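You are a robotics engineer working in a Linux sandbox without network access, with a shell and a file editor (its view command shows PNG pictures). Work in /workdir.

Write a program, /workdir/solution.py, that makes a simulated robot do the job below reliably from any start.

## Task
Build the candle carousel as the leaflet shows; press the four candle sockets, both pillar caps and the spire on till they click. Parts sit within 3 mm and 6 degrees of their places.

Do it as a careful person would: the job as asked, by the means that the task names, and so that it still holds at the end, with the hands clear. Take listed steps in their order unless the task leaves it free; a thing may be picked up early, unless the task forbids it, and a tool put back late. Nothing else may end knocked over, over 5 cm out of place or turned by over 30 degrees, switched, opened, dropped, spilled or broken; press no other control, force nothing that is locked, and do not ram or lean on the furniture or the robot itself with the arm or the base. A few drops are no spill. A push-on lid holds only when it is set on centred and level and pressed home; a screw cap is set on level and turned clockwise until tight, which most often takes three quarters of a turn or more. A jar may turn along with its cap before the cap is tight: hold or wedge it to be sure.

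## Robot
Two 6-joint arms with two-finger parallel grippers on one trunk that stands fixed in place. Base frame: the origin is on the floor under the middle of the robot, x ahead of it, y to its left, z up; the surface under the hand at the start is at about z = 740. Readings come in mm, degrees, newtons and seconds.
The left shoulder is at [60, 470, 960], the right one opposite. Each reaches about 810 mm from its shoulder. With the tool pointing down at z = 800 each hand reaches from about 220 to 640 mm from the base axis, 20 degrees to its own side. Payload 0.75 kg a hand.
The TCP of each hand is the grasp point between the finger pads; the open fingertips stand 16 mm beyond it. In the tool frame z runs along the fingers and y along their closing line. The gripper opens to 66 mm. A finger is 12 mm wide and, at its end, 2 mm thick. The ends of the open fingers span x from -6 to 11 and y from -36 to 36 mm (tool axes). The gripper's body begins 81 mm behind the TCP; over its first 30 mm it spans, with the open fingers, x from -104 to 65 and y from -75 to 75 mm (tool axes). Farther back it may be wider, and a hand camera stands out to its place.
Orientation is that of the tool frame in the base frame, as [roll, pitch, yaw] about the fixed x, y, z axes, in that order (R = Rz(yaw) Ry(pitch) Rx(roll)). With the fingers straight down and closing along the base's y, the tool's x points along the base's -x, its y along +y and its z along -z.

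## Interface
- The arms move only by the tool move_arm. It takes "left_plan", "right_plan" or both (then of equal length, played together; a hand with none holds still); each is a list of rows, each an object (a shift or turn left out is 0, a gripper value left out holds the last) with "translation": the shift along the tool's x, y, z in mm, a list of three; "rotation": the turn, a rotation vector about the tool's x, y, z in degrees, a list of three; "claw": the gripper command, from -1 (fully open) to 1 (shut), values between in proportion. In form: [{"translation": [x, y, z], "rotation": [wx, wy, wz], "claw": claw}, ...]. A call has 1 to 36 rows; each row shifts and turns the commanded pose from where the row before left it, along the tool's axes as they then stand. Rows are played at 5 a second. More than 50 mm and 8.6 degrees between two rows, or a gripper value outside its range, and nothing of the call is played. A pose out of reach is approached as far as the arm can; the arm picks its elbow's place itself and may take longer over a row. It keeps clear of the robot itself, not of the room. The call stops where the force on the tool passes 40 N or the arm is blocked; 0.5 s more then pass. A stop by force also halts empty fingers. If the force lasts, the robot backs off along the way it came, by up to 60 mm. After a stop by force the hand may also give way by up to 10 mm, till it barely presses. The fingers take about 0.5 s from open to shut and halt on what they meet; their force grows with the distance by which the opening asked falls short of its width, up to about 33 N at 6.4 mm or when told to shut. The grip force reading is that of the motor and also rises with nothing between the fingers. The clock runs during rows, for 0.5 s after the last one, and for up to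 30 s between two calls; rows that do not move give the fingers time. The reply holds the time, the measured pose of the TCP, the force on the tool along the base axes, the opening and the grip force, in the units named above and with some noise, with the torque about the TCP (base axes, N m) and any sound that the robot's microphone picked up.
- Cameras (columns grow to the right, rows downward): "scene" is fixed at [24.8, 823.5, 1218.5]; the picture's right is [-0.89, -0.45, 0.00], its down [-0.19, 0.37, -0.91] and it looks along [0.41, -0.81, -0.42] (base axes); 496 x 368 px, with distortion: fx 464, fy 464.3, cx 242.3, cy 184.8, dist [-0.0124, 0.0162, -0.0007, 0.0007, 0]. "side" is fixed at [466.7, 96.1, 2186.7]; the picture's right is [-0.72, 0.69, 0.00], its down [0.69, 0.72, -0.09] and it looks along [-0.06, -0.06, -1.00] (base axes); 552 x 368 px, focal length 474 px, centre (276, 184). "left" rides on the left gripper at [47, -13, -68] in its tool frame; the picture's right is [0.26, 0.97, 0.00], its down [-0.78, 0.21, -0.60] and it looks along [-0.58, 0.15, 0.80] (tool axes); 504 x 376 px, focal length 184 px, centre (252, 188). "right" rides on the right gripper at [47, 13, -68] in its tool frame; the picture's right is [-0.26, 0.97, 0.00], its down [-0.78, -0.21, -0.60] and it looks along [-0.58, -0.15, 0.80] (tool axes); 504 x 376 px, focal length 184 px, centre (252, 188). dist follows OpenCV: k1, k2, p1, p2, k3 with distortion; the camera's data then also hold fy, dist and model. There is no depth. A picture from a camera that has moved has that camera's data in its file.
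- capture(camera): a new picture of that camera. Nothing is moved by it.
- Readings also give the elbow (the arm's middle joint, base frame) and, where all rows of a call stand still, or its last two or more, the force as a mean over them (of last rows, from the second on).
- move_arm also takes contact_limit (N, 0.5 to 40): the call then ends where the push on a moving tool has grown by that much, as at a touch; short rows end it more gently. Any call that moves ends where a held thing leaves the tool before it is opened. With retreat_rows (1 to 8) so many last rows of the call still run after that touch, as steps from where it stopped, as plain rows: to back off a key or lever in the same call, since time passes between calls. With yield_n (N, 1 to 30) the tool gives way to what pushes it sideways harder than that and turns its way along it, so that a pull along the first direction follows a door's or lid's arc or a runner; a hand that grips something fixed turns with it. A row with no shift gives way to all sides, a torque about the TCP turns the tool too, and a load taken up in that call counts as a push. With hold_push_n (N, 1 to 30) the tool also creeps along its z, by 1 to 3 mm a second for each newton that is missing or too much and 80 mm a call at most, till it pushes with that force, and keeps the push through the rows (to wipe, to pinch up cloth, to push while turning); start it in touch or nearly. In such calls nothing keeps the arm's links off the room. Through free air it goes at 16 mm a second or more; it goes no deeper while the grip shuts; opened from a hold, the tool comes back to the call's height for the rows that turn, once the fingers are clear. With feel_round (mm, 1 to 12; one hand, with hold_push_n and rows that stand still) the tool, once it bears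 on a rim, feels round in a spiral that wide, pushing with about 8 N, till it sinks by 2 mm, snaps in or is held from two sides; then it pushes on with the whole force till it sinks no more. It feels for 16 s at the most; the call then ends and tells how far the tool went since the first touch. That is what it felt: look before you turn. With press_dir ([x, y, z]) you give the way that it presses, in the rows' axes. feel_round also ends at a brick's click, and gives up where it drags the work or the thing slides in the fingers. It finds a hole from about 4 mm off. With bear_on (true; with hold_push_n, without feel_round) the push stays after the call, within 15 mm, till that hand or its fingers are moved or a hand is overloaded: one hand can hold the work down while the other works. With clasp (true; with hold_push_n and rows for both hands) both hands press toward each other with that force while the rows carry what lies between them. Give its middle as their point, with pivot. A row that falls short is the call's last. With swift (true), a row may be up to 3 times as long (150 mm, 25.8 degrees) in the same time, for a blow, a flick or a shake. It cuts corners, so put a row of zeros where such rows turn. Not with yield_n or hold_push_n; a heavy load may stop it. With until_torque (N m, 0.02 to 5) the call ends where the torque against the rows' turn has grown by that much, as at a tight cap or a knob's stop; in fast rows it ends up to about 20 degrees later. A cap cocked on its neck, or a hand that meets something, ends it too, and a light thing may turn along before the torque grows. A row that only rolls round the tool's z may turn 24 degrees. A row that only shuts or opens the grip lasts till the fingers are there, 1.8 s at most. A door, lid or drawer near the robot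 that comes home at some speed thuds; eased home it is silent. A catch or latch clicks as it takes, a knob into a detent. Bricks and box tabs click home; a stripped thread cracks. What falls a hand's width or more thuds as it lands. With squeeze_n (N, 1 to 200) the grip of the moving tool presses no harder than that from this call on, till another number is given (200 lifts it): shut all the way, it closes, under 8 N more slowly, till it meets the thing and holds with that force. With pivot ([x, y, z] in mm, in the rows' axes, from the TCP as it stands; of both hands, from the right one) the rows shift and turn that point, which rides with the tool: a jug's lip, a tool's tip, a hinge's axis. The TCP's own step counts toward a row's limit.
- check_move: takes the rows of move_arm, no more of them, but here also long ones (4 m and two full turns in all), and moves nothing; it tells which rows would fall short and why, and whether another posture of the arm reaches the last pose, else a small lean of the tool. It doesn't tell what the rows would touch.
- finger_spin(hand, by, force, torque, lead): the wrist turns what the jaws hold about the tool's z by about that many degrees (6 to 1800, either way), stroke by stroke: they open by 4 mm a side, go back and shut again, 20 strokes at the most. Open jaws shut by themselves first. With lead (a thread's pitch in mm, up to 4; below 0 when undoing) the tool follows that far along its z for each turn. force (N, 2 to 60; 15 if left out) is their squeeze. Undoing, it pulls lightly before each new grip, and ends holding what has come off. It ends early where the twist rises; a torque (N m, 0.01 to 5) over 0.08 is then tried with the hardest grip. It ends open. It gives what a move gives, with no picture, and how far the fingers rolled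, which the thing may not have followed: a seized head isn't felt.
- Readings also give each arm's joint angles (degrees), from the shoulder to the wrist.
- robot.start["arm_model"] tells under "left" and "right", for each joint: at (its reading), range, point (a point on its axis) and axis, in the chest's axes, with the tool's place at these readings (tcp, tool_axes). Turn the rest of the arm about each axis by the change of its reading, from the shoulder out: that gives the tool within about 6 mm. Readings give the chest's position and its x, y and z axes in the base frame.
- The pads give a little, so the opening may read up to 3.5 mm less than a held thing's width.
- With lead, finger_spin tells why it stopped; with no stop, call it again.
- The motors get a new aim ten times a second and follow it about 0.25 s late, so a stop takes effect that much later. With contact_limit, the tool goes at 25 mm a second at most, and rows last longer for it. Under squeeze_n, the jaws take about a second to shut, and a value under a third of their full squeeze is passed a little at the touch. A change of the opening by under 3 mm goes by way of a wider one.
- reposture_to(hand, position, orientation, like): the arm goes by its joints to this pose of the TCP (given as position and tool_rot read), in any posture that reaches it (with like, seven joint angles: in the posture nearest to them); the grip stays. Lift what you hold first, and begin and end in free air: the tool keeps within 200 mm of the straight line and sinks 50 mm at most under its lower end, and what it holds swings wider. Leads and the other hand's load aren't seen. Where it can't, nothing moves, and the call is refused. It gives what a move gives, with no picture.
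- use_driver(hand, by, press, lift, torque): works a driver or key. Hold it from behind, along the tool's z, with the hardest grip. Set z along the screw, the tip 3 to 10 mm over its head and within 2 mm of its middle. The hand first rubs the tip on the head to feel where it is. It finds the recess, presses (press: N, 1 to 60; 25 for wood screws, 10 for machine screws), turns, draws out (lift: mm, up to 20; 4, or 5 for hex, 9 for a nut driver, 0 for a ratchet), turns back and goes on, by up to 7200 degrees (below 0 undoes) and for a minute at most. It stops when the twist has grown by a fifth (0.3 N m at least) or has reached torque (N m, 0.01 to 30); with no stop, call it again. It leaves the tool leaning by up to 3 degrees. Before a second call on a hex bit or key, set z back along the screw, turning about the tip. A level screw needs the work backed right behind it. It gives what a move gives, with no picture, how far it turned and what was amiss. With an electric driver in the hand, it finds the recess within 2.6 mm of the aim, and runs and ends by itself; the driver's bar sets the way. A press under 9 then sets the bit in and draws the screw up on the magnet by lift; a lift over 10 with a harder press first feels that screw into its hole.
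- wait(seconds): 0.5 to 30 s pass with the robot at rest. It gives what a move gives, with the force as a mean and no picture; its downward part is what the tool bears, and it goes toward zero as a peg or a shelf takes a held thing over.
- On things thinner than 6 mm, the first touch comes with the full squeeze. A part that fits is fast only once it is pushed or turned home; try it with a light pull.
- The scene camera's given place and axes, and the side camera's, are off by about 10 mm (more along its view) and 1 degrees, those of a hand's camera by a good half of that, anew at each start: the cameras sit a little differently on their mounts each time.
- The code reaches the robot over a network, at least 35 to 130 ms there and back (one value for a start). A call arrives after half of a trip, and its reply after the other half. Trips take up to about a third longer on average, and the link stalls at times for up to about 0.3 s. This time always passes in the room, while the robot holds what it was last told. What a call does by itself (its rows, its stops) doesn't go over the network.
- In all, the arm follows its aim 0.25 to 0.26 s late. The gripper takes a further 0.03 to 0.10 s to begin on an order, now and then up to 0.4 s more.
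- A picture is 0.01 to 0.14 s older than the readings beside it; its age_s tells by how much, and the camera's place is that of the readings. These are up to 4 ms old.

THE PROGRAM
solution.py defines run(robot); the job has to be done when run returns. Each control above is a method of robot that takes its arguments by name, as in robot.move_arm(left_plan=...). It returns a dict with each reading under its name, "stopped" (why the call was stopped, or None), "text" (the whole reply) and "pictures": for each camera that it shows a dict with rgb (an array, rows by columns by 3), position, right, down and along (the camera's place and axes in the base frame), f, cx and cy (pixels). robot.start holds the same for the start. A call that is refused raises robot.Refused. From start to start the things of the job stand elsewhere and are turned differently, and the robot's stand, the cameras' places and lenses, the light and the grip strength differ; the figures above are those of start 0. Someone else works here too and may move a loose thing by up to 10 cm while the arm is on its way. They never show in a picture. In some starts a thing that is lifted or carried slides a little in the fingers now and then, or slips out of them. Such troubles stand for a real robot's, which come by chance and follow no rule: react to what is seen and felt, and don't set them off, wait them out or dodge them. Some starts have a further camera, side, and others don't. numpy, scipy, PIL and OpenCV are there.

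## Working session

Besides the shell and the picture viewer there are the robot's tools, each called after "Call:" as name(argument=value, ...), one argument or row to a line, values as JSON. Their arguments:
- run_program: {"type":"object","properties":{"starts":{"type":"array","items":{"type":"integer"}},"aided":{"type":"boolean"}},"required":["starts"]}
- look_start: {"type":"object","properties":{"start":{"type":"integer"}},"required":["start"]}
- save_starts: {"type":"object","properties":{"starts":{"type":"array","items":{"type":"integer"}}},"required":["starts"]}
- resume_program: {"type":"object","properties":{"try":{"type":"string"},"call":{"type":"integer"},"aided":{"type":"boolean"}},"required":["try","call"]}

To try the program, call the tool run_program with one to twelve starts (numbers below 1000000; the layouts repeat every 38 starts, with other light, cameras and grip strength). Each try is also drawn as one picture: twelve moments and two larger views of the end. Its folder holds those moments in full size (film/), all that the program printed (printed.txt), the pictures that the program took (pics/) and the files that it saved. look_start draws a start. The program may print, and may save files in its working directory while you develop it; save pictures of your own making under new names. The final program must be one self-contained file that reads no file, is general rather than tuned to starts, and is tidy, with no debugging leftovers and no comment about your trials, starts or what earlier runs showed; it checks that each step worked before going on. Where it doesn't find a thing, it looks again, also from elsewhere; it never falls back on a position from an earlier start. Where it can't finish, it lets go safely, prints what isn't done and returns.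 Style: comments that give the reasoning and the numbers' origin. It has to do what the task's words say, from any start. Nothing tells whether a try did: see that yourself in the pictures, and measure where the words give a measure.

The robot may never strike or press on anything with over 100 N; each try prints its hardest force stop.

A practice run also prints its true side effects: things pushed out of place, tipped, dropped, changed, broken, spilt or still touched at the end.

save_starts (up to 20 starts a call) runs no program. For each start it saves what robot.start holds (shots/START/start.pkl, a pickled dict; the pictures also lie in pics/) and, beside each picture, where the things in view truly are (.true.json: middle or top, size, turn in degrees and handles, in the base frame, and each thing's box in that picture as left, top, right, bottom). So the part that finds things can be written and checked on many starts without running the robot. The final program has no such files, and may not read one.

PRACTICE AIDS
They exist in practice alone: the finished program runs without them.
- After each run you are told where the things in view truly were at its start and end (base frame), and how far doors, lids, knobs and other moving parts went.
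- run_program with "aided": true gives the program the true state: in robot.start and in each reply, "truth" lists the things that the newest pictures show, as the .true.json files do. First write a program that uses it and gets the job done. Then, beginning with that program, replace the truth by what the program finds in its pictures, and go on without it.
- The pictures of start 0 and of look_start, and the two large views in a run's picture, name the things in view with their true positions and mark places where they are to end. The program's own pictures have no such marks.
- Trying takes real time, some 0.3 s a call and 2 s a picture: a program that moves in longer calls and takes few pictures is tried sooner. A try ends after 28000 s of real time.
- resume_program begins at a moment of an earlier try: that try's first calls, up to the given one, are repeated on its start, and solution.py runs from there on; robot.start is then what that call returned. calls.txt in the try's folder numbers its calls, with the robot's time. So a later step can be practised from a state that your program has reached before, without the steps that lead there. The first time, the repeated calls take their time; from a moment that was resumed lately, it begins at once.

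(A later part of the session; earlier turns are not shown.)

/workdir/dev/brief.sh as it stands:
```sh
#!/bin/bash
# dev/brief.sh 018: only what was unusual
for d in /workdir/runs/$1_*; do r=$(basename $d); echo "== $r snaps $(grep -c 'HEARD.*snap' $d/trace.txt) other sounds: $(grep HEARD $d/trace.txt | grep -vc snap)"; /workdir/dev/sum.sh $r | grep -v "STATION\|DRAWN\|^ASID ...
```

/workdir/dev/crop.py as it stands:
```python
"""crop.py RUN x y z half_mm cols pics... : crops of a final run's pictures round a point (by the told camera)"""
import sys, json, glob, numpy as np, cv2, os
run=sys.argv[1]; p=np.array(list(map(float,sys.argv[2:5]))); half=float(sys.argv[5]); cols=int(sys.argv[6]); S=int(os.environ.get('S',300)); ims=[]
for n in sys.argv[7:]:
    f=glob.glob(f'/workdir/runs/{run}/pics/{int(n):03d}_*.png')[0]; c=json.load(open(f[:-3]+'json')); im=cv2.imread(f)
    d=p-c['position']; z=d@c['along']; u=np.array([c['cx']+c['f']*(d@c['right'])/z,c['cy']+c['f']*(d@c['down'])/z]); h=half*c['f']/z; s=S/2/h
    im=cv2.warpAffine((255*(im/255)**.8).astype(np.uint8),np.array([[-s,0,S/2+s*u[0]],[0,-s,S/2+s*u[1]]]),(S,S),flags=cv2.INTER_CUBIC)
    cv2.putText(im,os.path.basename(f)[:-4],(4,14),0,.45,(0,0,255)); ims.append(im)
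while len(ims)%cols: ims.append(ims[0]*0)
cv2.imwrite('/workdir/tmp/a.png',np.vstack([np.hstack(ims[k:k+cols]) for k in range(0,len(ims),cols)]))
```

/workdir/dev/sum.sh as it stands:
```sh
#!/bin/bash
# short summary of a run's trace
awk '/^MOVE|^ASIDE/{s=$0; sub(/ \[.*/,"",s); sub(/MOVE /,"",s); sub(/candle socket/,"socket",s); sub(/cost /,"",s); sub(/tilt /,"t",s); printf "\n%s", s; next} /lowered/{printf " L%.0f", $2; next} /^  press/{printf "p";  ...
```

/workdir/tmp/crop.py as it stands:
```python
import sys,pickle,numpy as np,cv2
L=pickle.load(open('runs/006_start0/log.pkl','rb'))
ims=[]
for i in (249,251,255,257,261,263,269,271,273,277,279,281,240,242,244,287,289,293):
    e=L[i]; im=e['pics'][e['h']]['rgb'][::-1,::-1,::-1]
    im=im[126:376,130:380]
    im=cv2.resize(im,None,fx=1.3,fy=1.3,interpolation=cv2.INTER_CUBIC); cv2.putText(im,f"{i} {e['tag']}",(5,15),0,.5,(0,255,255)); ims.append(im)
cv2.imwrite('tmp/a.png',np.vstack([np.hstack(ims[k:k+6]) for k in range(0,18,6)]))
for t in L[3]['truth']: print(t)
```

View /workdir/tmp/a.png

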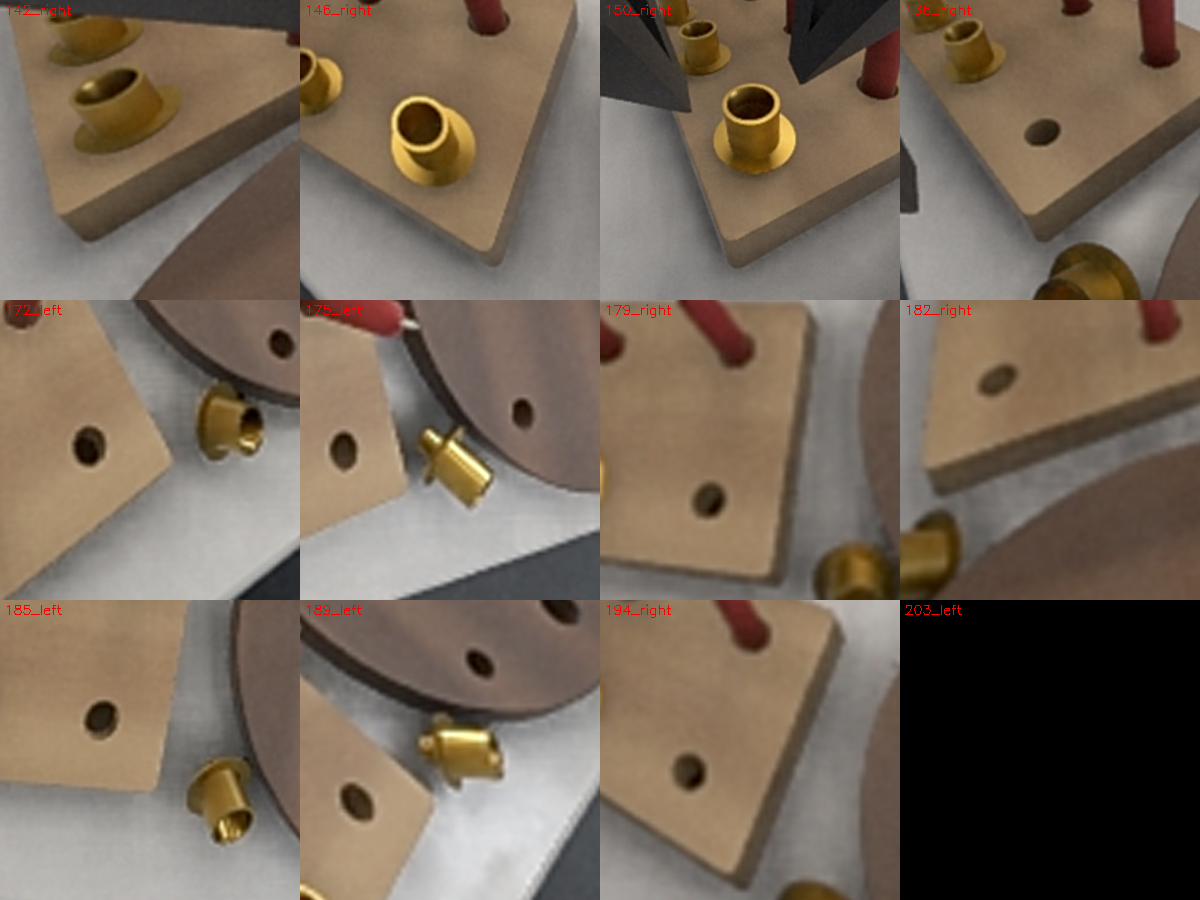

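```bash
cd /workdir && dev/mk.sh; cat src/p4b_finding.py | sed -n 1,75p; grep -n "SOCKET = " -A8 src/p3_shapes.py
```

```text
# ---------------------------------------------------------------------------
# Finding. Colours from many views are laid over each other on a grid of the table.
# Where they match a shape's footprint, the shape's edges are looked for.
# ---------------------------------------------------------------------------
CELL = 4.0
GRID = np.stack(np.meshgrid(np.arange(180, 840, CELL), np.arange(-660, 661, CELL), [TABLE], indexing="ij"), -1)[:, :, 0]
LEAST_SCORE = 0.24  # a thing that is there scores 0.3 to 0.8, clutter and bare table less
IN_REACH = np.minimum(*(norm((GRID - shoulder(side))[..., :2]) for side in SIDES)) < 800


def from_above(views, colours, height):
    """A map over GRID of how far the views agree on some colours at a height over the table."""
    total, count = np.zeros(GRID.shape[:2]), np.full(GRID.shape[:2], 0.2)
    for view in views:
        pixels = view.project(GRID[view.coverage] + height * UP)
        total[view.coverage] += sample(view.colour_of(colours), pixels)
        count += view.coverage
    return total / count


def footprint(points, corner, size):
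    """The cells that the points' hull covers, in a grid of that size whose first cell is at corner."""
    mask = np.zeros(size, np.uint8)
    hull = cv2.convexHull(((points - corner)[:, 1::-1] * 4 / CELL).round().astype(np.int32))
    return cv2.fillConvexPoly(mask, hull, 1, shift=2)


def taken_by(things):
    return sum((footprint(thing.skin, GRID[0, 0], GRID.shape[:2]) for thing in things), 0 * GRID[..., 0]) > 0


def standing_attitudes(shape):
    return turn(2, np.arange(0, 180 if shape in (BAR, *STOCK) else 1, 10) * DEG)


def fallen_attitudes(shape):
    """For each way in which a shape can lie on its side, its attitudes with the middle over the origin."""
    if shape is BAR:
        return [standing_attitudes(BAR) @ lift(10.75) @ turn(0, np.pi / 2) @ shift(-BAR.middle)]
    side = np.c_[norm(shape.skin[:, :2]), shape.skin[:, 2]].round(1)
    weight = np.r_[0, np.average(side[:, 1], weights=side[:, 0])]
    corners = cv2.approxPolyDP(cv2.convexHull(np.r_[side, side * [-1, 1]].astype(np.float32)), 0.3, True)[:, 0]
    ways = []
    for a, b in zip(corners, np.roll(corners, -1, 0)):
        out, up = unit(b - a)[::-1] * [1, -1]
        if out > 0.1 and -2 < (weight - a) @ unit(b - a) < norm(b - a) + 2:
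            pose = lift(a @ [out, up]) @ turn(1, np.arctan2(out, -up))
            ways.append(turn(2, np.arange(0, 360, 10) * DEG) @ shift(carry(pose, shape.middle) * [-1, 0, 0]) @ pose)
    return ways


def candidates(shape, attitudes, views, allowed, count):
    """The poses at which the shape's footprint best matches its colours, with the match (0 to 1)."""
    level = np.percentile(carry(attitudes[0], shape.skin)[:, 2], 60)
    colour = from_above(views, shape.colours, level).astype(np.float32)
    half = int(shape.size / CELL) + 6
    matches = []
    for attitude in attitudes:
        inner = footprint(carry(attitude, shape.skin), -half * CELL, (2 * half + 1,) * 2)
        outer = cv2.dilate(inner, np.ones((9, 9))) - cv2.dilate(inner, np.ones((3, 3)))
        matches.append(cv2.filter2D(colour, -1, inner / inner.sum() - outer / outer.sum()))
    match, best, found = np.max(matches, 0) * allowed, np.argmax(matches, 0), []
    while len(found) < count and match.max() > 0.08:
        cell = np.unravel_index(match.argmax(), match.shape)
        found.append((shift(GRID[cell]) @ attitudes[best[cell]], match[cell]))
        match[norm(GRID - GRID[cell]) < max(0.6 * shape.size, 20)] = 0
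    return found


def best_views(thing, views, others, count=4):
    """The views that show the most of a thing's outline."""
    shown = [len(view.outline(thing, others, 4)[1]) for view in views]
    return [views[i] for i in np.argsort(shown)[::-1][:count] if shown[i]]

131:SOCKET = Shape("candle socket", ["brass"],
132-               [(0, 0), (5, 0), (5, 8), (12, 8), (14, 9.9), (9, 9.9), (9, 26), (0, 26)], holes=[(0, 0, 26, 7.7)])
133-CANDLE = Shape("candle", ["red"], [(0, 0), (5.4, 0), (6.4, 1), (6.4, 60.4), (0.7, 68), (0.6, 73), (0, 73)])
134-BUSH = Shape("bush", ["white"], [(0, 0), (9.2, 0), (10, 0.8), (10, 20), (0, 20)], holes=[(0, 0, 18.9, 4.2)])
135-TREE = Shape("tree", ["green"], [(0, 0), (7.85, 0), (7.85, 11.4), (12.8, 11.4), (12.8, 19.3), (10.35, 22.1),
136-                                 (10.35, 31), (7.7, 33.8), (7.7, 38.4), (0, 52)])
137-PILLAR = Shape("pillar", ["wood"],
138-               [(0, 0), (6.9, 0), (7.9, 1), (7.9, 128), (3.9, 128), (3.9, 146.2), (2.1, 148), (0, 148)])
139-TURNTABLE = Shape("turntable", ["wood", "brass"],
```

Call:
run_program(
  starts=[247,230,232,233,244],
  aided=true,
)

```text
start 247: the program ran to its end; ended at 1730 s after 1010 calls; force stops 0; side effects: none; picture: runs/024_start247/film.png
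truly, at the start (base frame, mm): carousel base middle [412.0, -28.0, 749.0], turned -175.0 degrees; red candle middle [342.0, 299.0, 780.0], turned -85.0 degrees; red candle middle [347.0, 243.0, 780.0], turned -85.0 degrees; red candle middle [352.0, 187.0, 780.0], turned -85.0 degrees; red candle middle [358.0, 132.0, 780.0], turned -85.0 degrees; spindle bush middle [436.0, -496.0, 750.0], turned -38.0 degrees; turntable middle [563.0, -335.0, 844.0], turned -87.0 degrees; wooden tree middle [558.0, -103.0, 766.0], turned -152.0 degrees; wooden tree middle [365.0, -244.0, 766.0], turned -71.0 degrees; wooden tree middle [350.0, -184.0, 766.0], turned 100.0 degrees; pillar middle [555.0, -190.0, 818.0], turned -87.0 degrees; pillar middle [558.0, -245.0, 818.0], turned -87.0 degrees; cross bar middle [395.0, -310.0, 745.0], turned -10.0 degrees; carousel fan middle [517.0, 233.0, 756.0], turned -33.0 degrees; candle socket middle [286.0, 294.0, 763.0], turned -85.0 degrees; candle socket middle [292.0, 238.0, 763.0], turned -85.0 degrees
truly, at the end (base frame, mm): carousel base middle [362.0, -21.0, 749.0], turned -175.0 degrees; red candle middle [301.0, 31.0, 797.0], turned -132.0 degrees; red candle middle [414.0, 41.0, 798.0], turned -91.0 degrees; red candle middle [310.0, -82.0, 798.0], turned -20.0 degrees; red candle middle [424.0, -73.0, 798.0], turned -70.0 degrees; spindle bush middle [363.0, -21.0, 758.0], turned 113.0 degrees; turntable middle [363.0, -21.0, 852.0], turned -163.0 degrees; wooden tree middle [354.0, 9.0, 800.0], turned 161.0 degrees; wooden tree middle [393.0, -28.0, 800.0], turned 14.0 degrees; wooden tree middle [342.0, -44.0, 800.0], turned 60.0 degrees; pillar middle [290.0, -27.0, 819.0], turned -45.0 degrees; pillar middle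 [434.0, -15.0, 819.0], turned -11.0 degrees; cross bar middle [362.0, -21.0, 880.0], turned 5.0 degrees; carousel fan middle [363.0, -21.0, 924.0], turned -44.0 degrees; candle socket middle [301.0, 31.0, 763.0], turned -106.0 degrees; candle socket middle [414.0, 40.0, 763.0], turned -36.0 degrees
Setback: the turntable is not seen in the fingers.
Setback: the turntable has shifted in the fingers.
The carousel is built.

start 230: the program ran to its end; ended at 1696 s after 966 calls; force stops 0; side effects: none; picture: runs/024_start230/film.png
truly, at the start (base frame, mm): carousel base middle [566.0, -95.0, 749.0], turned -91.0 degrees; red candle middle [461.0, 276.0, 780.0], turned -92.0 degrees; red candle middle [459.0, 220.0, 780.0], turned -92.0 degrees; red candle middle [457.0, 164.0, 780.0], turned -92.0 degrees; red candle middle [455.0, 108.0, 780.0], turned -92.0 degrees; spindle bush middle [505.0, -250.0, 750.0], turned 78.0 degrees; turntable middle [651.0, -415.0, 844.0], turned -95.0 degrees; wooden tree middle [705.0, -117.0, 766.0], turned 93.0 degrees; wooden tree middle [547.0, -266.0, 766.0], turned -10.0 degrees; wooden tree middle [532.0, -417.0, 766.0], turned -80.0 degrees; pillar middle [663.0, -270.0, 818.0], turned -95.0 degrees; pillar middle [658.0, -325.0, 818.0], turned -95.0 degrees; cross bar middle [429.0, -305.0, 745.0], turned -100.0 degrees; carousel fan middle [640.0, 193.0, 756.0], turned -85.0 degrees; candle socket middle [405.0, 278.0, 763.0], turned -92.0 degrees; candle socket middle [403.0, 222.0, 763.0], turned -92.0 degrees
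truly, at the end (base frame, mm): carousel base middle [458.0, -46.0, 749.0], turned -95.0 degrees; red candle middle [406.0, 16.0, 798.0], turned -90.0 degrees; red candle middle [520.0, 6.0, 798.0], turned -89.0 degrees; red candle middle [397.0, -98.0, 798.0], turned -60.0 degrees; red candle middle [510.0, -107.0, 797.0], turned -23.0 degrees; spindle bush middle [458.0, -46.0, 758.0], turned 117.0 degrees; turntable middle [459.0, -46.0, 852.0], turned 63.0 degrees; wooden tree middle [433.0, -63.0, 800.0], turned 164.0 degrees; wooden tree middle [486.0, -60.0, 800.0], turned 35.0 degrees; wooden tree middle [457.0, -15.0, 800.0], turned 66.0 degrees; pillar middle [452.0, -118.0, 819.0], turned -61.0 degrees; pillar middle [464.0, 26.0, 819.0], turned -127.0 degrees; cross bar middle [459.0, -46.0, 880.0], turned -95.0 degrees; carousel fan middle [459.0, -46.0, 924.0], turned -93.0 degrees; candle socket middle [406.0, 16.0, 763.0], turned -102.0 degrees; candle socket middle [520.0, 6.0, 763.0], turned -173.0 degrees
The carousel is built.

start 232: the program ran to its end; ended at 1586 s after 930 calls; force stops 0; side effects: none; picture: runs/024_start232/film.png
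truly, at the start (base frame, mm): carousel base middle [393.0, 28.0, 749.0], turned -89.0 degrees; red candle middle [360.0, 402.0, 780.0], turned -85.0 degrees; red candle middle [364.0, 347.0, 780.0], turned -85.0 degrees; red candle middle [369.0, 291.0, 780.0], turned -85.0 degrees; red candle middle [374.0, 235.0, 780.0], turned -85.0 degrees; spindle bush middle [684.0, -284.0, 750.0], turned -10.0 degrees; turntable middle [543.0, -291.0, 844.0], turned -89.0 degrees; wooden tree middle [394.0, -136.0, 766.0], turned 96.0 degrees; wooden tree middle [710.0, -208.0, 766.0], turned 169.0 degrees; wooden tree middle [582.0, 1.0, 766.0], turned 9.0 degrees; pillar middle [542.0, -146.0, 818.0], turned -89.0 degrees; pillar middle [542.0, -201.0, 818.0], turned -89.0 degrees; cross bar middle [333.0, -294.0, 745.0], turned 130.0 degrees; carousel fan middle [535.0, 391.0, 756.0], turned -172.0 degrees; candle socket middle [304.0, 398.0, 763.0], turned -85.0 degrees; candle socket middle [308.0, 342.0, 763.0], turned -85.0 degrees
truly, at the end (base frame, mm): carousel base middle [392.0, 30.0, 749.0], turned -88.0 degrees; red candle middle [333.0, 85.0, 798.0], turned -80.0 degrees; red candle middle [447.0, 88.0, 798.0], turned -49.0 degrees; red candle middle [336.0, -29.0, 797.0], turned -59.0 degrees; red candle middle [451.0, -26.0, 798.0], turned -59.0 degrees; spindle bush middle [392.0, 29.0, 758.0], turned 44.0 degrees; turntable middle [392.0, 30.0, 852.0], turned -46.0 degrees; wooden tree middle [384.0, 60.0, 800.0], turned 78.0 degrees; wooden tree middle [422.0, 21.0, 800.0], turned -89.0 degrees; wooden tree middle [370.0, 8.0, 800.0], turned 50.0 degrees; pillar middle [394.0, -42.0, 819.0], turned -58.0 degrees; pillar middle [390.0, 102.0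, 819.0], turned -147.0 degrees; cross bar middle [392.0, 30.0, 880.0], turned 92.0 degrees; carousel fan middle [392.0, 29.0, 924.0], turned 139.0 degrees; candle socket middle [333.0, 85.0, 763.0], turned -124.0 degrees; candle socket middle [447.0, 88.0, 763.0], turned -108.0 degrees
The carousel is built.

start 233: the program ran to its end; ended at 1898 s after 1048 calls; force stops 0; side effects: none; picture: runs/024_start233/film.png
truly, at the start (base frame, mm): carousel base middle [549.0, 61.0, 749.0], turned -85.0 degrees; red candle middle [389.0, 407.0, 780.0], turned -81.0 degrees; red candle middle [398.0, 352.0, 780.0], turned -81.0 degrees; red candle middle [406.0, 297.0, 780.0], turned -81.0 degrees; red candle middle [415.0, 241.0, 780.0], turned -81.0 degrees; spindle bush middle [459.0, -215.0, 750.0], turned 148.0 degrees; turntable middle [583.0, -276.0, 844.0], turned -93.0 degrees; wooden tree middle [568.0, -389.0, 766.0], turned 141.0 degrees; wooden tree middle [329.0, 51.0, 766.0], turned 1.0 degrees; wooden tree middle [375.0, -317.0, 766.0], turned -57.0 degrees; pillar middle [591.0, -132.0, 818.0], turned -93.0 degrees; pillar middle [588.0, -187.0, 818.0], turned -93.0 degrees; cross bar middle [393.0, -56.0, 745.0], turned 84.0 degrees; carousel fan middle [624.0, 327.0, 756.0], turned 132.0 degrees; candle socket middle [334.0, 398.0, 763.0], turned -81.0 degrees; candle socket middle [342.0, 343.0, 763.0], turned -81.0 degrees
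truly, at the end (base frame, mm): carousel base middle [446.0, -13.0, 749.0], turned -86.0 degrees; red candle middle [386.0, 40.0, 798.0], turned -81.0 degrees; red candle middle [500.0, 47.0, 797.0], turned -81.0 degrees; red candle middle [393.0, -74.0, 797.0], turned -31.0 degrees; red candle middle [507.0, -66.0, 798.0], turned 5.0 degrees; spindle bush middle [447.0, -13.0, 758.0], turned 171.0 degrees; turntable middle [446.0, -13.0, 852.0], turned -59.0 degrees; wooden tree middle [420.0, -29.0, 800.0], turned 92.0 degrees; wooden tree middle [446.0, 18.0, 800.0], turned 30.0 degrees; wooden tree middle [474.0, -28.0, 800.0], turned -75.0 degrees; pillar middle [451.0, -85.0, 819.0], turned -77.0 degrees; pillar middle [442.0, 59.0, 819.0], turned -137.0 degrees; cross bar middle [446.0, -13.0, 880.0], turned 94.0 degrees; carousel fan middle [446.0, -13.0, 924.0], turned 123.0 degrees; candle socket middle [386.0, 40.0, 763.0], turned -125.0 degrees; candle socket middle [500.0, 47.0, 763.0], turned -30.0 degrees
The carousel is built.

start 244: the program ran to its end; ended at 1726 s after 1006 calls; force stops 0; side effects: none; picture: runs/024_start244/film.png
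truly, at the start (base frame, mm): carousel base middle [531.0, 51.0, 749.0], turned 3.0 degrees; red candle middle [344.0, 453.0, 780.0], turned -80.0 degrees; red candle middle [353.0, 398.0, 780.0], turned -80.0 degrees; red candle middle [363.0, 342.0, 780.0], turned -80.0 degrees; red candle middle [372.0, 287.0, 780.0], turned -80.0 degrees; spindle bush middle [491.0, -361.0, 750.0], turned 169.0 degrees; turntable middle [548.0, -273.0, 844.0], turned -88.0 degrees; wooden tree middle [291.0, 114.0, 766.0], turned -87.0 degrees; wooden tree middle [363.0, -91.0, 766.0], turned -54.0 degrees; wooden tree middle [313.0, 2.0, 766.0], turned -112.0 degrees; pillar middle [542.0, -128.0, 818.0], turned -88.0 degrees; pillar middle [544.0, -183.0, 818.0], turned -88.0 degrees; cross bar middle [396.0, -244.0, 745.0], turned -149.0 degrees; carousel fan middle [584.0, 415.0, 756.0], turned -134.0 degrees; candle socket middle [289.0, 443.0, 763.0], turned -80.0 degrees; candle socket middle [298.0, 388.0, 763.0], turned -80.0 degrees
truly, at the end (base frame, mm): carousel base middle [449.0, 11.0, 749.0], turned 5.0 degrees; red candle middle [388.0, 63.0, 798.0], turned -160.0 degrees; red candle middle [502.0, 73.0, 798.0], turned -80.0 degrees; red candle middle [397.0, -51.0, 798.0], turned -140.0 degrees; red candle middle [511.0, -40.0, 797.0], turned -33.0 degrees; spindle bush middle [449.0, 11.0, 758.0], turned 155.0 degrees; turntable middle [449.0, 11.0, 852.0], turned -57.0 degrees; wooden tree middle [476.0, -3.0, 800.0], turned -88.0 degrees; wooden tree middle [447.0, 42.0, 800.0], turned -45.0 degrees; wooden tree middle [423.0, -6.0, 800.0], turned 149.0 degrees; pillar middle [378.0, 5.0, 819.0], turned -61.0 degrees; pillar middle [521.0, 17.0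, 819.0], turned -80.0 degrees; cross bar middle [449.0, 12.0, 880.0], turned 5.0 degrees; carousel fan middle [449.0, 11.0, 924.0], turned -162.0 degrees; candle socket middle [388.0, 64.0, 763.0], turned -123.0 degrees; candle socket middle [501.0, 73.0, 763.0], turned 170.0 degrees
The carousel is built.
```

```bash
cd /workdir; cat > solution.py <<'EOF'
def run(robot):
    for c in ("right", "left", "scene"):
        r = robot.capture(camera=c)
    print({k: v for k, v in robot.start.items() if k.endswith(("position", "width", "_force"))})
    raise SystemError("probe only")
EOF
dev/brief.sh 024 | cut -c1-220 | head -60
```

```text
== 024_start230 snaps 7 other sounds: 0
socket right 3.05 t30. s L4 snappp L-2 #34 [-0.3 -0.3 0.6] 1.21 z [750 776 tilt 0
socket left 3.36 t30. s snap L7p L-2 #38 [0.1 -0.6 0.3] 1.53 z [750 776 tilt 0
socket left 3.18 t30. L6 snappp L-2 #42 [0.9 -0.8 0.2] 1.57 z [762 788 tilt 1
socket left 2.07 t12. L4 snappp L-1 #46 [0.1 -0.5 0.5] 0.35 z [765 791 tilt 0
== 024_start232 snaps 7 other sounds: 0
socket left 3.36 t22.. s L5pp snappp L-2 #33 [-1.5 3.2 0.8] 1.26 z [750 776 tilt 0
socket left 3.14 t12.. s L3pp snappp L-1 #39 [-0.9 1.2 -0.3] 1.29 z [750 776 tilt 0
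socket left 2.95 t0. L7p snappp L-1 #43 [-0.4 0.0 -3.4] 0.24 z [764 790 tilt 0
socket left 3.02 t0. L5p snappp L-1 #47 [0.2 -0.4 -2.4] 0.68 z [765 791 tilt 0
== 024_start233 snaps 7 other sounds: 0
socket left 4.77 t36... s L5pp snappp L0 #44 [-1.8 1.5 -0.6] 1.71 z [750 776 tilt 0
socket left 3.58 t22. s snap L8p L-1 #48 [0.7 -1.7 0.1] 0.60 z [750 776 tilt 0
socket left 3.34 t12. snap L8p L-1 #52 [1.4 -1.1 -0.1] 0.76 z [763 789 tilt 0
socket left 2.96 t0. snap L7p L-1 #56 [1.2 -1.1 0.3] 1.40 z [766 792 tilt 1
bush right 2.05 t12. s L2. L10. #64 [0.3 -0.1 0.2] 0.87 z [748 768 tilt 0
pillar right 3.72 t36. s L-1.. s L10. #98 [0.4 0.2 -0.3] 0.42 z [745 893 tilt 0
== 024_start244 snaps 7 other sounds: 0
socket left 3.77 t22. s snap L7p L-1 #37 [1.1 -1.8 -0 0.55 z [750 776 tilt 0
socket left 3.79 t22. s L3ppp snappp L-2 #41 [-0.7 0.8 0.1] 1.06 z [764 790 tilt 0
socket left 3.70 t0. snap L8p L-1 #45 [0.3 -1.2 -0.4] 0.67 z [764 791 tilt 1
== 024_start247 snaps 7 other sounds: 0
socket left 3.28 t12. s L4pp snappp L-1 #36 [-0.1 1.0 -1.2] 0.91 z [750 776 tilt 0
socket left 2.70 t12. s L4ppp snappp L-1 #40 [-0.9 1.5 -2.3] 1.15 z [765 791 tilt 0
socket left 2.83 t0. L6 snappp L-1 #44 [0.5 -0.1 -1 0.50 z [766 792 tilt 0
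  !#54 TROUBLE the turntable is not seen in the fingers.
  !#56 TROUBLE the turntable has shifted in the fingers.... s L1.. L11. #70 [0.0 0.9 -0.7] 0.58 z [757 948 tilt 0
```

Call:
resume_program(
  try="023_start247",
  call=125,
  aided=true,
)

```text
start 247: the program crashed; ended at 237 s after 3 calls; force stops 0; side effects: none; picture: runs/025_start247/film.png
truly, at the start (base frame, mm): carousel base middle [412.0, -28.0, 749.0], turned -175.0 degrees; red candle middle [342.0, 299.0, 780.0], turned -85.0 degrees; red candle middle [347.0, 243.0, 780.0], turned -85.0 degrees; red candle middle [352.0, 187.0, 780.0], turned -85.0 degrees; red candle middle [358.0, 132.0, 780.0], turned -85.0 degrees; spindle bush middle [436.0, -496.0, 750.0], turned -38.0 degrees; turntable middle [563.0, -335.0, 844.0], turned -87.0 degrees; wooden tree middle [558.0, -103.0, 766.0], turned -152.0 degrees; wooden tree middle [365.0, -244.0, 766.0], turned -71.0 degrees; wooden tree middle [350.0, -184.0, 766.0], turned 100.0 degrees; pillar middle [555.0, -190.0, 818.0], turned -87.0 degrees; pillar middle [558.0, -245.0, 818.0], turned -87.0 degrees; cross bar middle [395.0, -310.0, 745.0], turned -10.0 degrees; carousel fan middle [517.0, 233.0, 756.0], turned -33.0 degrees; candle socket middle [286.0, 294.0, 763.0], turned -85.0 degrees; candle socket middle [292.0, 238.0, 763.0], turned -85.0 degrees
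truly, at the end (base frame, mm): carousel base middle [360.0, -18.0, 749.0], turned -175.0 degrees; red candle middle [342.0, 299.0, 780.0], turned -85.0 degrees; red candle middle [347.0, 243.0, 780.0], turned -85.0 degrees; red candle middle [352.0, 187.0, 780.0], turned -85.0 degrees; red candle middle [358.0, 132.0, 780.0], turned -85.0 degrees; spindle bush middle [436.0, -496.0, 750.0], turned -38.0 degrees; turntable middle [563.0, -335.0, 844.0], turned -87.0 degrees; wooden tree middle [558.0, -103.0, 766.0], turned -152.0 degrees; wooden tree middle [365.0, -244.0, 766.0], turned -71.0 degrees; wooden tree middle [350.0, -184.0, 766.0], turned 100.0 degrees; pillar middle [555.0, -190.0, 818.0], turned -87.0 degrees; pillar middle [558.0, -245.0, 818.0], turned -87.0 degrees; cross bar middle [395.0, -310.0, 745.0], turned -10.0 degrees; carousel fan middle [517.0, 233.0, 756.0], turned -33.0 degrees; candle socket middle [286.0, 294.0, 763.0], turned -85.0 degrees; candle socket middle [292.0, 238.0, 763.0], turned -85.0 degrees
{'left_position': [379.1, 477.8, 1003.7], 'left_force': [0.3, 0.2, 0.3], 'left_grip_width': 66.0, 'left_grip_force': 0.0, 'right_position': [305.1, 121.5, 789.4], 'right_force': [-2.5, -7.0, -0.8], 'right_grip_width': 34.0, 'right_grip_force': 0.1, 'chest position': [0.0, 0.1, 960.0]}
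Traceback (most recent call last):
  File "solution.py", line 5, in run
    raise SystemError("probe only")
SystemError: probe only
```

```bash
cd /workdir && cp final_v1.py solution.py; ls runs/025_start247/pics; S=400 python dev/crop.py 025_start247 302 122 765 55 3 $(ls runs/025_start247/pics/*.png | tail -3 | xargs -n1 basename | cut -c1-3)
```

```text
156_right.json
156_right.png
157_left.json
157_left.png
158_scene.json
158_scene.png
```

View /workdir/tmp/a.png

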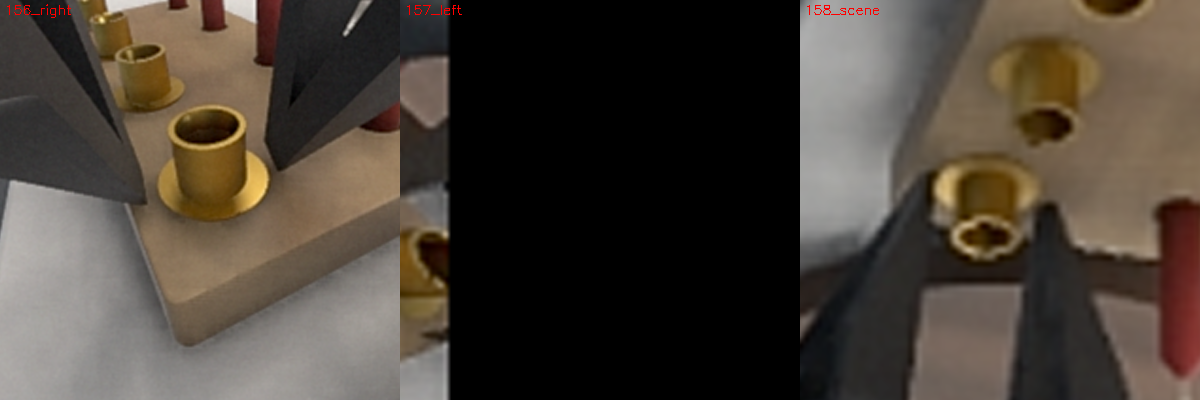

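```bash
cd /workdir && cat > solution.py <<'EOF'
def run(robot):
    print({k: v for k, v in robot.start.items() if k.startswith("right")}, robot.start["stopped"], robot.start.get("heard"))
    for c in ("right", "scene"):
        r = robot.capture(camera=c)
    print([(t["name"], t["centre"], t["tilt"]) for t in r["truth"] if "socket" in t["name"]])
    raise SystemExit(1)
EOF
```

```text
(no output)
```

Call:
resume_program(
  try="023_start247",
  call=126,
  aided=true,
)

```text
start 247: the program crashed; ended at 240 s after 2 calls; force stops 0; side effects: cc cup3 is still touched; picture: runs/026_start247/film.png
truly, at the start (base frame, mm): carousel base middle [412.0, -28.0, 749.0], turned -175.0 degrees; red candle middle [342.0, 299.0, 780.0], turned -85.0 degrees; red candle middle [347.0, 243.0, 780.0], turned -85.0 degrees; red candle middle [352.0, 187.0, 780.0], turned -85.0 degrees; red candle middle [358.0, 132.0, 780.0], turned -85.0 degrees; spindle bush middle [436.0, -496.0, 750.0], turned -38.0 degrees; turntable middle [563.0, -335.0, 844.0], turned -87.0 degrees; wooden tree middle [558.0, -103.0, 766.0], turned -152.0 degrees; wooden tree middle [365.0, -244.0, 766.0], turned -71.0 degrees; wooden tree middle [350.0, -184.0, 766.0], turned 100.0 degrees; pillar middle [555.0, -190.0, 818.0], turned -87.0 degrees; pillar middle [558.0, -245.0, 818.0], turned -87.0 degrees; cross bar middle [395.0, -310.0, 745.0], turned -10.0 degrees; carousel fan middle [517.0, 233.0, 756.0], turned -33.0 degrees; candle socket middle [286.0, 294.0, 763.0], turned -85.0 degrees; candle socket middle [292.0, 238.0, 763.0], turned -85.0 degrees
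truly, at the end (base frame, mm): carousel base middle [360.0, -18.0, 749.0], turned -175.0 degrees; red candle middle [342.0, 299.0, 780.0], turned -85.0 degrees; red candle middle [347.0, 243.0, 780.0], turned -85.0 degrees; red candle middle [352.0, 187.0, 780.0], turned -85.0 degrees; red candle middle [358.0, 132.0, 780.0], turned -85.0 degrees; spindle bush middle [436.0, -496.0, 750.0], turned -38.0 degrees; turntable middle [563.0, -335.0, 844.0], turned -87.0 degrees; wooden tree middle [558.0, -103.0, 766.0], turned -152.0 degrees; wooden tree middle [365.0, -244.0, 766.0], turned -71.0 degrees; wooden tree middle [350.0, -184.0, 766.0], turned 100.0 degrees; pillar middle [555.0, -190.0, 818.0], turned -87.0 degrees; pillar middle [558.0, -245.0, 818.0], turned -87.0 degrees; cross bar middle [395.0, -310.0, 745.0], turned -10.0 degrees; carousel fan middle [517.0, 233.0, 756.0], turned -33.0 degrees; candle socket middle [286.0, 294.0, 763.0], turned -85.0 degrees; candle socket middle [292.0, 238.0, 763.0], turned -85.0 degrees
{'right_position': [305.0, 122.7, 792.9], 'right_tool_rot': [173.9, 23.5, -99.3], 'right_force': [-3.9, -7.9, 0.4], 'right_mean force': [-3.61, -6.94, 0.85], 'right_torque': [0.05, -0.08, -0.04], 'right_grip_width': 25.9, 'right_grip_force': 30.0, 'right_joint angles': [63.6, 57.8, 0.0, 50.5, 16.1, 51.9, -26.2], 'right_elbow': [187.0, -213.8, 1069.1], "right joints allow a turn about the tool's z of": [200.0, -150.0]} None None
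[('candle socket', [286.0, 294.0, 763.0], 0), ('candle socket', [292.0, 238.0, 763.0], 0)]
```

```bash
cd /workdir && cp final_v1.py solution.py; ls runs/026_start247/pics; S=400 python dev/crop.py 026_start247 302 122 765 55 2 $(ls runs/026_start247/pics/*.png | tail -2 | xargs -n1 basename | cut -c1-3)
```

```text
158_right.json
158_right.png
159_scene.json
159_scene.png
```

View /workdir/tmp/a.png

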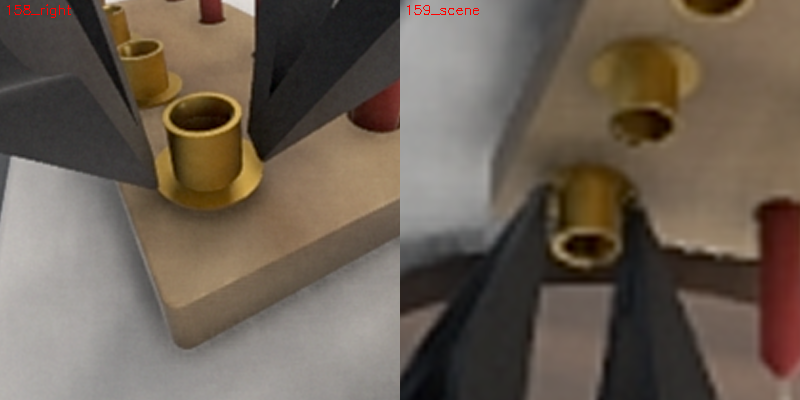

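```bash
cd /workdir; cat src/p4_vision.py
```

```text
# ---------------------------------------------------------------------------
# Vision. Only the hand cameras are used. A thing is found by scoring guesses of
# its pose, and measured by fitting its edges to those of the pictures.
# ---------------------------------------------------------------------------
GAMMA = 2.4  # the lens blurs light, not pixel values, so edges are measured in light


def camera_mount(side, errors):
    """A hand camera's pose in the tool's frame: as specified, then off by errors[6:]."""
    s = SIDES[side]
    axes = [[0.25608 * s, -0.77573, -0.57678], [0.96666, 0.20552 * s, 0.15276 * s], [0, -0.59667, 0.80249]]
    return nudged(shift([47.6, -12.65 * s, -67.85]) @ spin(Rotation.from_matrix(axes).as_rotvec()), errors[6:])


def camera_pose(side, reading, errors):
    return forward(side, reading + errors[:6]) @ camera_mount(side, errors)


def packed(image):
    """An image of values from -1 to 1 in half the memory, as sample() takes it."""
    return (image * 32767).astype(np.int16)


def sample(image, pixels):
    """An integer image's values, as shares of their range, at any pixels; zero outside of it."""
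    flat = pixels.reshape(-1, 2).astype(np.float32)
    padded = np.resize(flat, (len(flat) // 1024 + 1, 1024, 2))
    values = cv2.remap(image, padded, None, cv2.INTER_LINEAR) / np.float32(np.iinfo(image.dtype).max)
    return values.reshape((-1,) + image.shape[2:])[:len(flat)].reshape(pixels.shape[:-1] + image.shape[2:])


def hidden(eye, points, solids, grow=0.0):
    """Which points lie in or behind one of the solids, each grown by so many mm."""
    if len(solids) == 0:
        return np.zeros(len(points), bool)
    start = (solids[..., :3] @ eye + solids[..., 3] - grow).T.astype(np.float32)
    rate = (np.swapaxes(solids[..., :3], 0, 1) @ (points - eye).T).astype(np.float32) + 1e-9
    crossing = -start[..., None] / rate
    enter = np.where(rate < 0, crossing, 0).max(0, initial=0)
    leave = np.where(rate > 0, crossing, 1).min(0, initial=1)
    return (enter < leave).any(0)


def in_the_way(things, eye, middle, size):
    """The solids of those things that may hide something of a ball from an eye."""
    solids = [np.zeros((0, PLANES, 4))]
    for thing in things:
        along = np.clip((thing.middle - eye) @ (middle - eye) / norm(middle - eye) ** 2, 0, 1)
        if norm(eye + along * (middle - eye) - thing.middle) < thing.shape.size + size:
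            solids.append(thing.solids)
    return np.concatenate(solids)


def ramp(value, zero, one):
    return np.clip((value - zero) / (one - zero), 0, 1)


class View:
    """One picture of a hand camera, with where both arms stood for it."""

    def __init__(self, arm, picture, arms):
        self.arm, self.reading = arm, arm.reading.copy()
        self.hands = [(other, other.reading.copy(), round(other.opening)) for other in arms]
        self.rgb = np.ascontiguousarray(picture["rgb"], np.uint8)
        self.focal = picture["f"]
        self.centre = np.array([picture["cx"], picture["cy"]]) - 0.5
        self.light = packed(cv2.GaussianBlur(((self.rgb + np.float32(10)) / 265) ** GAMMA, (0, 0), 0.6))
        self.recalibrate()

    def recalibrate(self):
        self.pose = camera_pose(self.arm.side, self.reading, self.arm.errors)
        solids = []
        for arm, reading, opening in self.hands:
            pieces = hand_shape(arm.side, opening)[0] @ inverse(forward(arm.side, reading + arm.errors[:6]))
            solids.append(pieces[:2] if arm is self.arm else pieces)
        self.fingers = np.concatenate(solids)
        vars(self).pop("coverage", None)

    def project(self, points):
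        local = (points - origin(self.pose)) @ self.pose[:3, :3]
        return local[..., :2] / np.maximum(local[..., 2:], 1e-3) * self.focal + self.centre

    def shows(self, points, margin=1.5):
        """Which points are in the picture and not behind a hand."""
        inside = (abs(self.project(points) - self.centre) < self.centre - 5).all(-1)
        inside[inside] = ~hidden(origin(self.pose), points[inside], self.fingers, margin)
        return inside

    def coverage(self):
        """Which cells of the table's grid this view shows."""
        coarse = GRID[::2, ::2] + 15 * UP
        shown = self.shows(coarse.reshape(-1, 3), 3).reshape(coarse.shape[:2])
        return shown.repeat(2, 0).repeat(2, 1)[:GRID.shape[0], :GRID.shape[1]]

    def grain(self):
        """Per pixel the doubled angle of the colour gradient, as a vector of length 0 to 1."""
        logs = cv2.GaussianBlur(np.log(self.rgb + np.float32(25)), (0, 0), 1.0)
        dx, dy = (cv2.Sobel(logs, -1, *order, scale=1 / 8) for order in ((1, 0), (0, 1)))
        xx, yy, xy = (dx * dx).mean(2), (dy * dy).mean(2), (dx * dy).mean(2)
        strongest = cv2.dilate(xx + yy, np.ones((3, 3)))
        return packed(np.dstack([xx - yy, 2 * xy]) / (0.5 * (xx + yy + strongest) + 0.015 ** 2)[..., None])

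    def colours(self):
        """Per material, how well each pixel's colour fits, with the table top as the white."""
        table = box_corners(np.arange(300, 900, 15), np.arange(-600, 601, 15), [TABLE])
        smooth = cv2.GaussianBlur(self.rgb, (0, 0), 0.7)
        seen = np.log(np.r_[255 * sample(smooth, self.project(table[self.shows(table)])), np.full((20, 3), 180)] + 4)
        whiteness = seen.mean(1) - 3 * np.ptp(seen, axis=1)
        white = np.median(seen[whiteness >= np.percentile(whiteness, 60)], axis=0)
        red, green, blue = (np.log(plane + np.float32(4)) - float(w) for plane, w in zip(cv2.split(smooth), white))
        redness, yellowness, lightness = red - green, green - blue, (red + green) / 2
        warm = ramp(redness, 0.04, 0.12) * ramp(redness, 0.75, 0.55)
        neutral = ramp(np.hypot(redness, yellowness), 0.25, 0.12)
        # The bush is as white as the table; only the shade in its bore and on its wall tells.
        shade = cv2.dilate(cv2.morphologyEx(lightness, cv2.MORPH_BLACKHAT, np.ones((21, 21))) * neutral,
                           np.ones((5, 5)))
        fits = {
            "red": ramp(redness - yellowness.clip(0), 0.35, 0.65),
            "green": ramp(redness, -0.12, -0.3) * ramp(yellowness, 0, 0.1),
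            "brass": ramp(yellowness - 0.5 * redness, 0.3, 0.55) * ramp(redness, -0.05, 0.05),
            "wood": warm * ramp(yellowness, 0.12, 0.25) * ramp(yellowness, 0.9, 0.65) * ramp(lightness, -1.1, -0.65),
            "dark": warm * ramp(yellowness, 0.7, 0.5) * ramp(lightness, -0.35, -0.6),
            "white": neutral * ramp(shade, 0.05, 0.3),
            "table": neutral * ramp(lightness, -0.5, -0.25),
        }
        return {name: (255 * share).astype(np.uint8) for name, share in fits.items()}

    def colour_of(self, names):
        return np.maximum.reduce([self.colours[name] for name in names])

    def outline(self, thing, others=(), pixels=2.5):
        """The edge samples of a thing that this view shows, about so many pixels apart.

        Returns short strokes along the edges in the thing's frame, their weights and
        whether a twist moves them.
        """
        eye, shape = origin(self.pose), thing.shape
        spacing = pixels * max(norm(thing.middle - eye) / self.focal, shape.size / 80)
        rows = shape.edges(carry(inverse(thing.pose), eye), spacing)
        rows = rows[self.shows(carry(thing.pose, rows[:, :3]))]
        points = carry(thing.pose, rows[:, :3])
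        blockers = in_the_way([other for other in others if other is not thing], eye, thing.middle, shape.size)
        # Solids have no bores; the last 3 mm of a ray are spared for edges just inside one.
        rows = rows[~(hidden(eye, points + 3 * unit(eye - points), thing.solids, -0.15)
                      | hidden(eye, points, blockers, 0.3))]
        strokes = np.array([rows[:, :3], rows[:, :3] + 0.1 * rows[:, 3:6]])
        places, normals = self.trace(thing.pose, strokes)
        inward = self.project(carry(thing.pose, rows[:, :3] + 0.1 * rows[:, 6:9])) - places
        strokes[1] -= 0.2 * rows[:, 3:6] * ((normals * inward).sum(1) > 0)[:, None]
        return strokes, rows[:, 9], rows[:, 10] > 0

    def trace(self, pose, strokes):
        """Where strokes fall in the picture, and their normals, which point off the material."""
        places, ahead = (self.project(carry(pose, points)) for points in strokes)
        return places, unit((ahead - places)[..., ::-1] * [1, -1])

    def nearest_edges(self, places, normals, reach):
        """Along each normal, the offset (pixels) and the clarity (0 to 1) of the likeliest edge."""
        offsets = np.arange(-reach - 1, reach + 1.01, 0.5)
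        line = places[:, None] + offsets[:, None] * normals[:, None]
        aside = 0.8 * normals[:, None, ::-1] * [1, -1]
        values = sum(sample(self.light, np.clip(line + k * aside, 0, 2 * self.centre)) for k in (-1, 0, 1))
        slope = norm(values[:, 2:] - values[:, :-2])
        before, here, after = slope[:, :-2], slope[:, 1:-1], slope[:, 2:]
        contrast = here / norm(values[:, 2:-2]) / GAMMA
        clarity = contrast ** 2 / (contrast ** 2 + 0.045 ** 2) * ((here > before) & (here >= after))
        merit = clarity * np.sqrt(here / (here.max(1, keepdims=True) + 1e-6)) * np.exp(-(offsets[2:-2] / reach) ** 2)
        best = np.arange(len(places)), merit.argmax(1)
        between = (after - before)[best] / np.maximum(2 * (2 * here - before - after)[best], 1e-6)
        return offsets[2:-2][best[1]] + 0.5 * np.clip(between, -1, 1), clarity[best]


def scorer(thing, views, others=()):
    """A function that rates poses near the thing's present one, from about 0 up to 1.

    An edge sample counts where the picture has an edge of its direction with the thing's
    colour on the inner side. The added count keeps a few lucky samples from rating high.
    """
    prepared = [(view, view.colour_of(thing.shape.colours), *view.outline(thing, others, 3.5)) for view in views]
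    total = 8 + sum(weights.sum() for _, _, _, weights, _ in prepared)

    def rate(poses, twists):
        score = np.zeros(len(poses))
        for view, colour, strokes, weights, twisting in prepared:
            for chosen, frames in ((twisting, poses @ turn(2, twists)), (~twisting, poses)):
                if chosen.any():
                    places, normals = view.trace(frames, strokes[:, chosen])
                    grain, x, y = sample(view.grain, places), normals[..., 0], normals[..., 1]
                    agreement = grain[..., 0] * (x * x - y * y) + grain[..., 1] * 2 * x * y
                    score += agreement * (0.3 + 0.7 * sample(colour, places - 1.8 * normals)) @ weights[chosen]
        return score / total
    return rate


def search(thing, views, others, spread, twist=0.0, pivot=0 * UP, count=500):
    """Moves a thing to its best rated pose and returns the rating.

    It may go by spread (three shifts, three turns about pivot) and twist about its own axis.
    """
    rate, start = scorer(thing, views, others), thing.pose @ shift(pivot)
    spread = np.r_[spread, twist]
    random = np.random.default_rng(0)
    guesses = np.r_[np.zeros((1, 7)), random.uniform(-1, 1, (count, 7))]
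    for scatter in (0.2, 0.1, 0.05, 0.025, 0):
        steps = guesses * spread
        poses = nudged(start, steps[:, :6]) @ shift(-pivot)
        scores = rate(poses, steps[:, 6])
        order = np.argsort(0.01 * norm(guesses[:, :6] * (spread[:6] > 0)) ** 2 - scores)
        guesses = np.repeat(guesses[order[:6]], 25, 0)
        guesses[1:] += random.normal(0, scatter, guesses[1:].shape)
    thing.pose = poses[order[0]] @ turn(2, steps[order[0], 6])
    return scores[order[0]]


def search_twist(thing, views, others):
    """Turns a thing about its own axis to its best rated pose.

    Only two holes tell the base from itself turned by a quarter. Which holes a picture can
    show changes with the twist, so each eighth of the range is searched with its own outline.
    """
    sector = thing.shape.symmetry / 8
    probes = [Thing(thing.shape, thing.pose @ turn(2, k * sector)) for k in range(8)]
    thing.pose = max(probes, key=lambda probe: search(probe, views, others, np.zeros(6), sector / 2, count=60)).pose


def fit(doubts, views, others=(), reaches=(3, 2, 1.5), view_doubt=(0.4, 0.12), whole=False):
    """Fits things to the edges of the views.

    doubts maps a thing to (expected pose, pivot, six standard deviations about that pivot).
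    What stands in a thing goes along with it; with whole, its edges count as the thing's own.
    The first view is the reference. Each other one may be off by view_doubt (mm, degrees),
    and keeps its corrected pose.
    Returns how much of each thing was confirmed (0 to 1), and the fit's information matrix.
    """
    things = list(doubts)
    groups = [[thing] + riders(thing, [other for other in others if other not in doubts]) for thing in things]
    counted = [(i, member) for i, group in enumerate(groups) for member in (group if whole else group[:1])]
    expected = [pose @ shift(pivot) for pose, pivot, _ in doubts.values()] + [view.pose for view in views]
    deviations = np.concatenate([np.maximum(d, 1e-5) for _, _, d in doubts.values()]
                                + [np.full(6, 1e-5)]
                                + [np.repeat([view_doubt[0], view_doubt[1] * DEG], 3)] * (len(views) - 1))
    for reach in reaches:
        matches = []
        for (i, thing), (k, view) in itertools.product(counted, enumerate(views, len(things))):
            strokes, weights, _ = view.outline(thing, others, 4 if whole else 2.5)
            if len(weights):
                places, normals = view.trace(thing.pose, strokes)
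                offsets, clarity = view.nearest_edges(places, normals, reach)
                edges = places + offsets[:, None] * normals
                matches.append((i, k, thing, view, strokes[0], normals, edges, weights, clarity))
        for _ in range(4):
            frames = [thing.pose @ shift(doubts[thing][1]) for thing in things] + [view.pose for view in views]
            matrix = np.diag(deviations ** -2.0)
            pull = matrix @ np.concatenate([step_between(a, b) for a, b in zip(frames, expected)])
            confirmed, shown = np.zeros(len(things)), np.full(len(things), 4.0)
            for i, k, thing, view, local, normals, edges, weights, clarity in matches:
                points = carry(thing.pose, local)
                places = view.project(points)
                misses = ((edges - places) * normals).sum(1)
                slopes = ((view.project(points + 0.01 * np.eye(3)[:, None]) - places) * normals).sum(2).T / 0.01
                rows = np.zeros((len(points), len(frames), 6))
                for index, sign in ((i, 1), (k, -1)):
                    rows[:, index] = sign * np.c_[slopes, np.cross(points - origin(frames[index]), slopes)]
                rows = rows.reshape(len(points), -1)
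                trust = weights * clarity / (1 + (misses / (0.45 * reach)) ** 2) ** 2 / 0.6 ** 2
                matrix += rows.T @ (rows * trust[:, None])
                pull += rows.T @ (trust * misses)
                confirmed[i] += weights @ ((abs(misses) < 0.9) * ramp(clarity, 0.1, 0.4))
                shown[i] += weights.sum()
            steps = np.linalg.solve(matrix, pull).reshape(-1, 6)
            for group, frame, step in zip(groups, frames, steps):
                change = nudged(frame, step) @ inverse(frame)
                for member in group:
                    member.pose = change @ member.pose
            for view, step in zip(views, steps[len(things):]):
                view.pose = nudged(view.pose, step)
    return confirmed / shown, matrix
```

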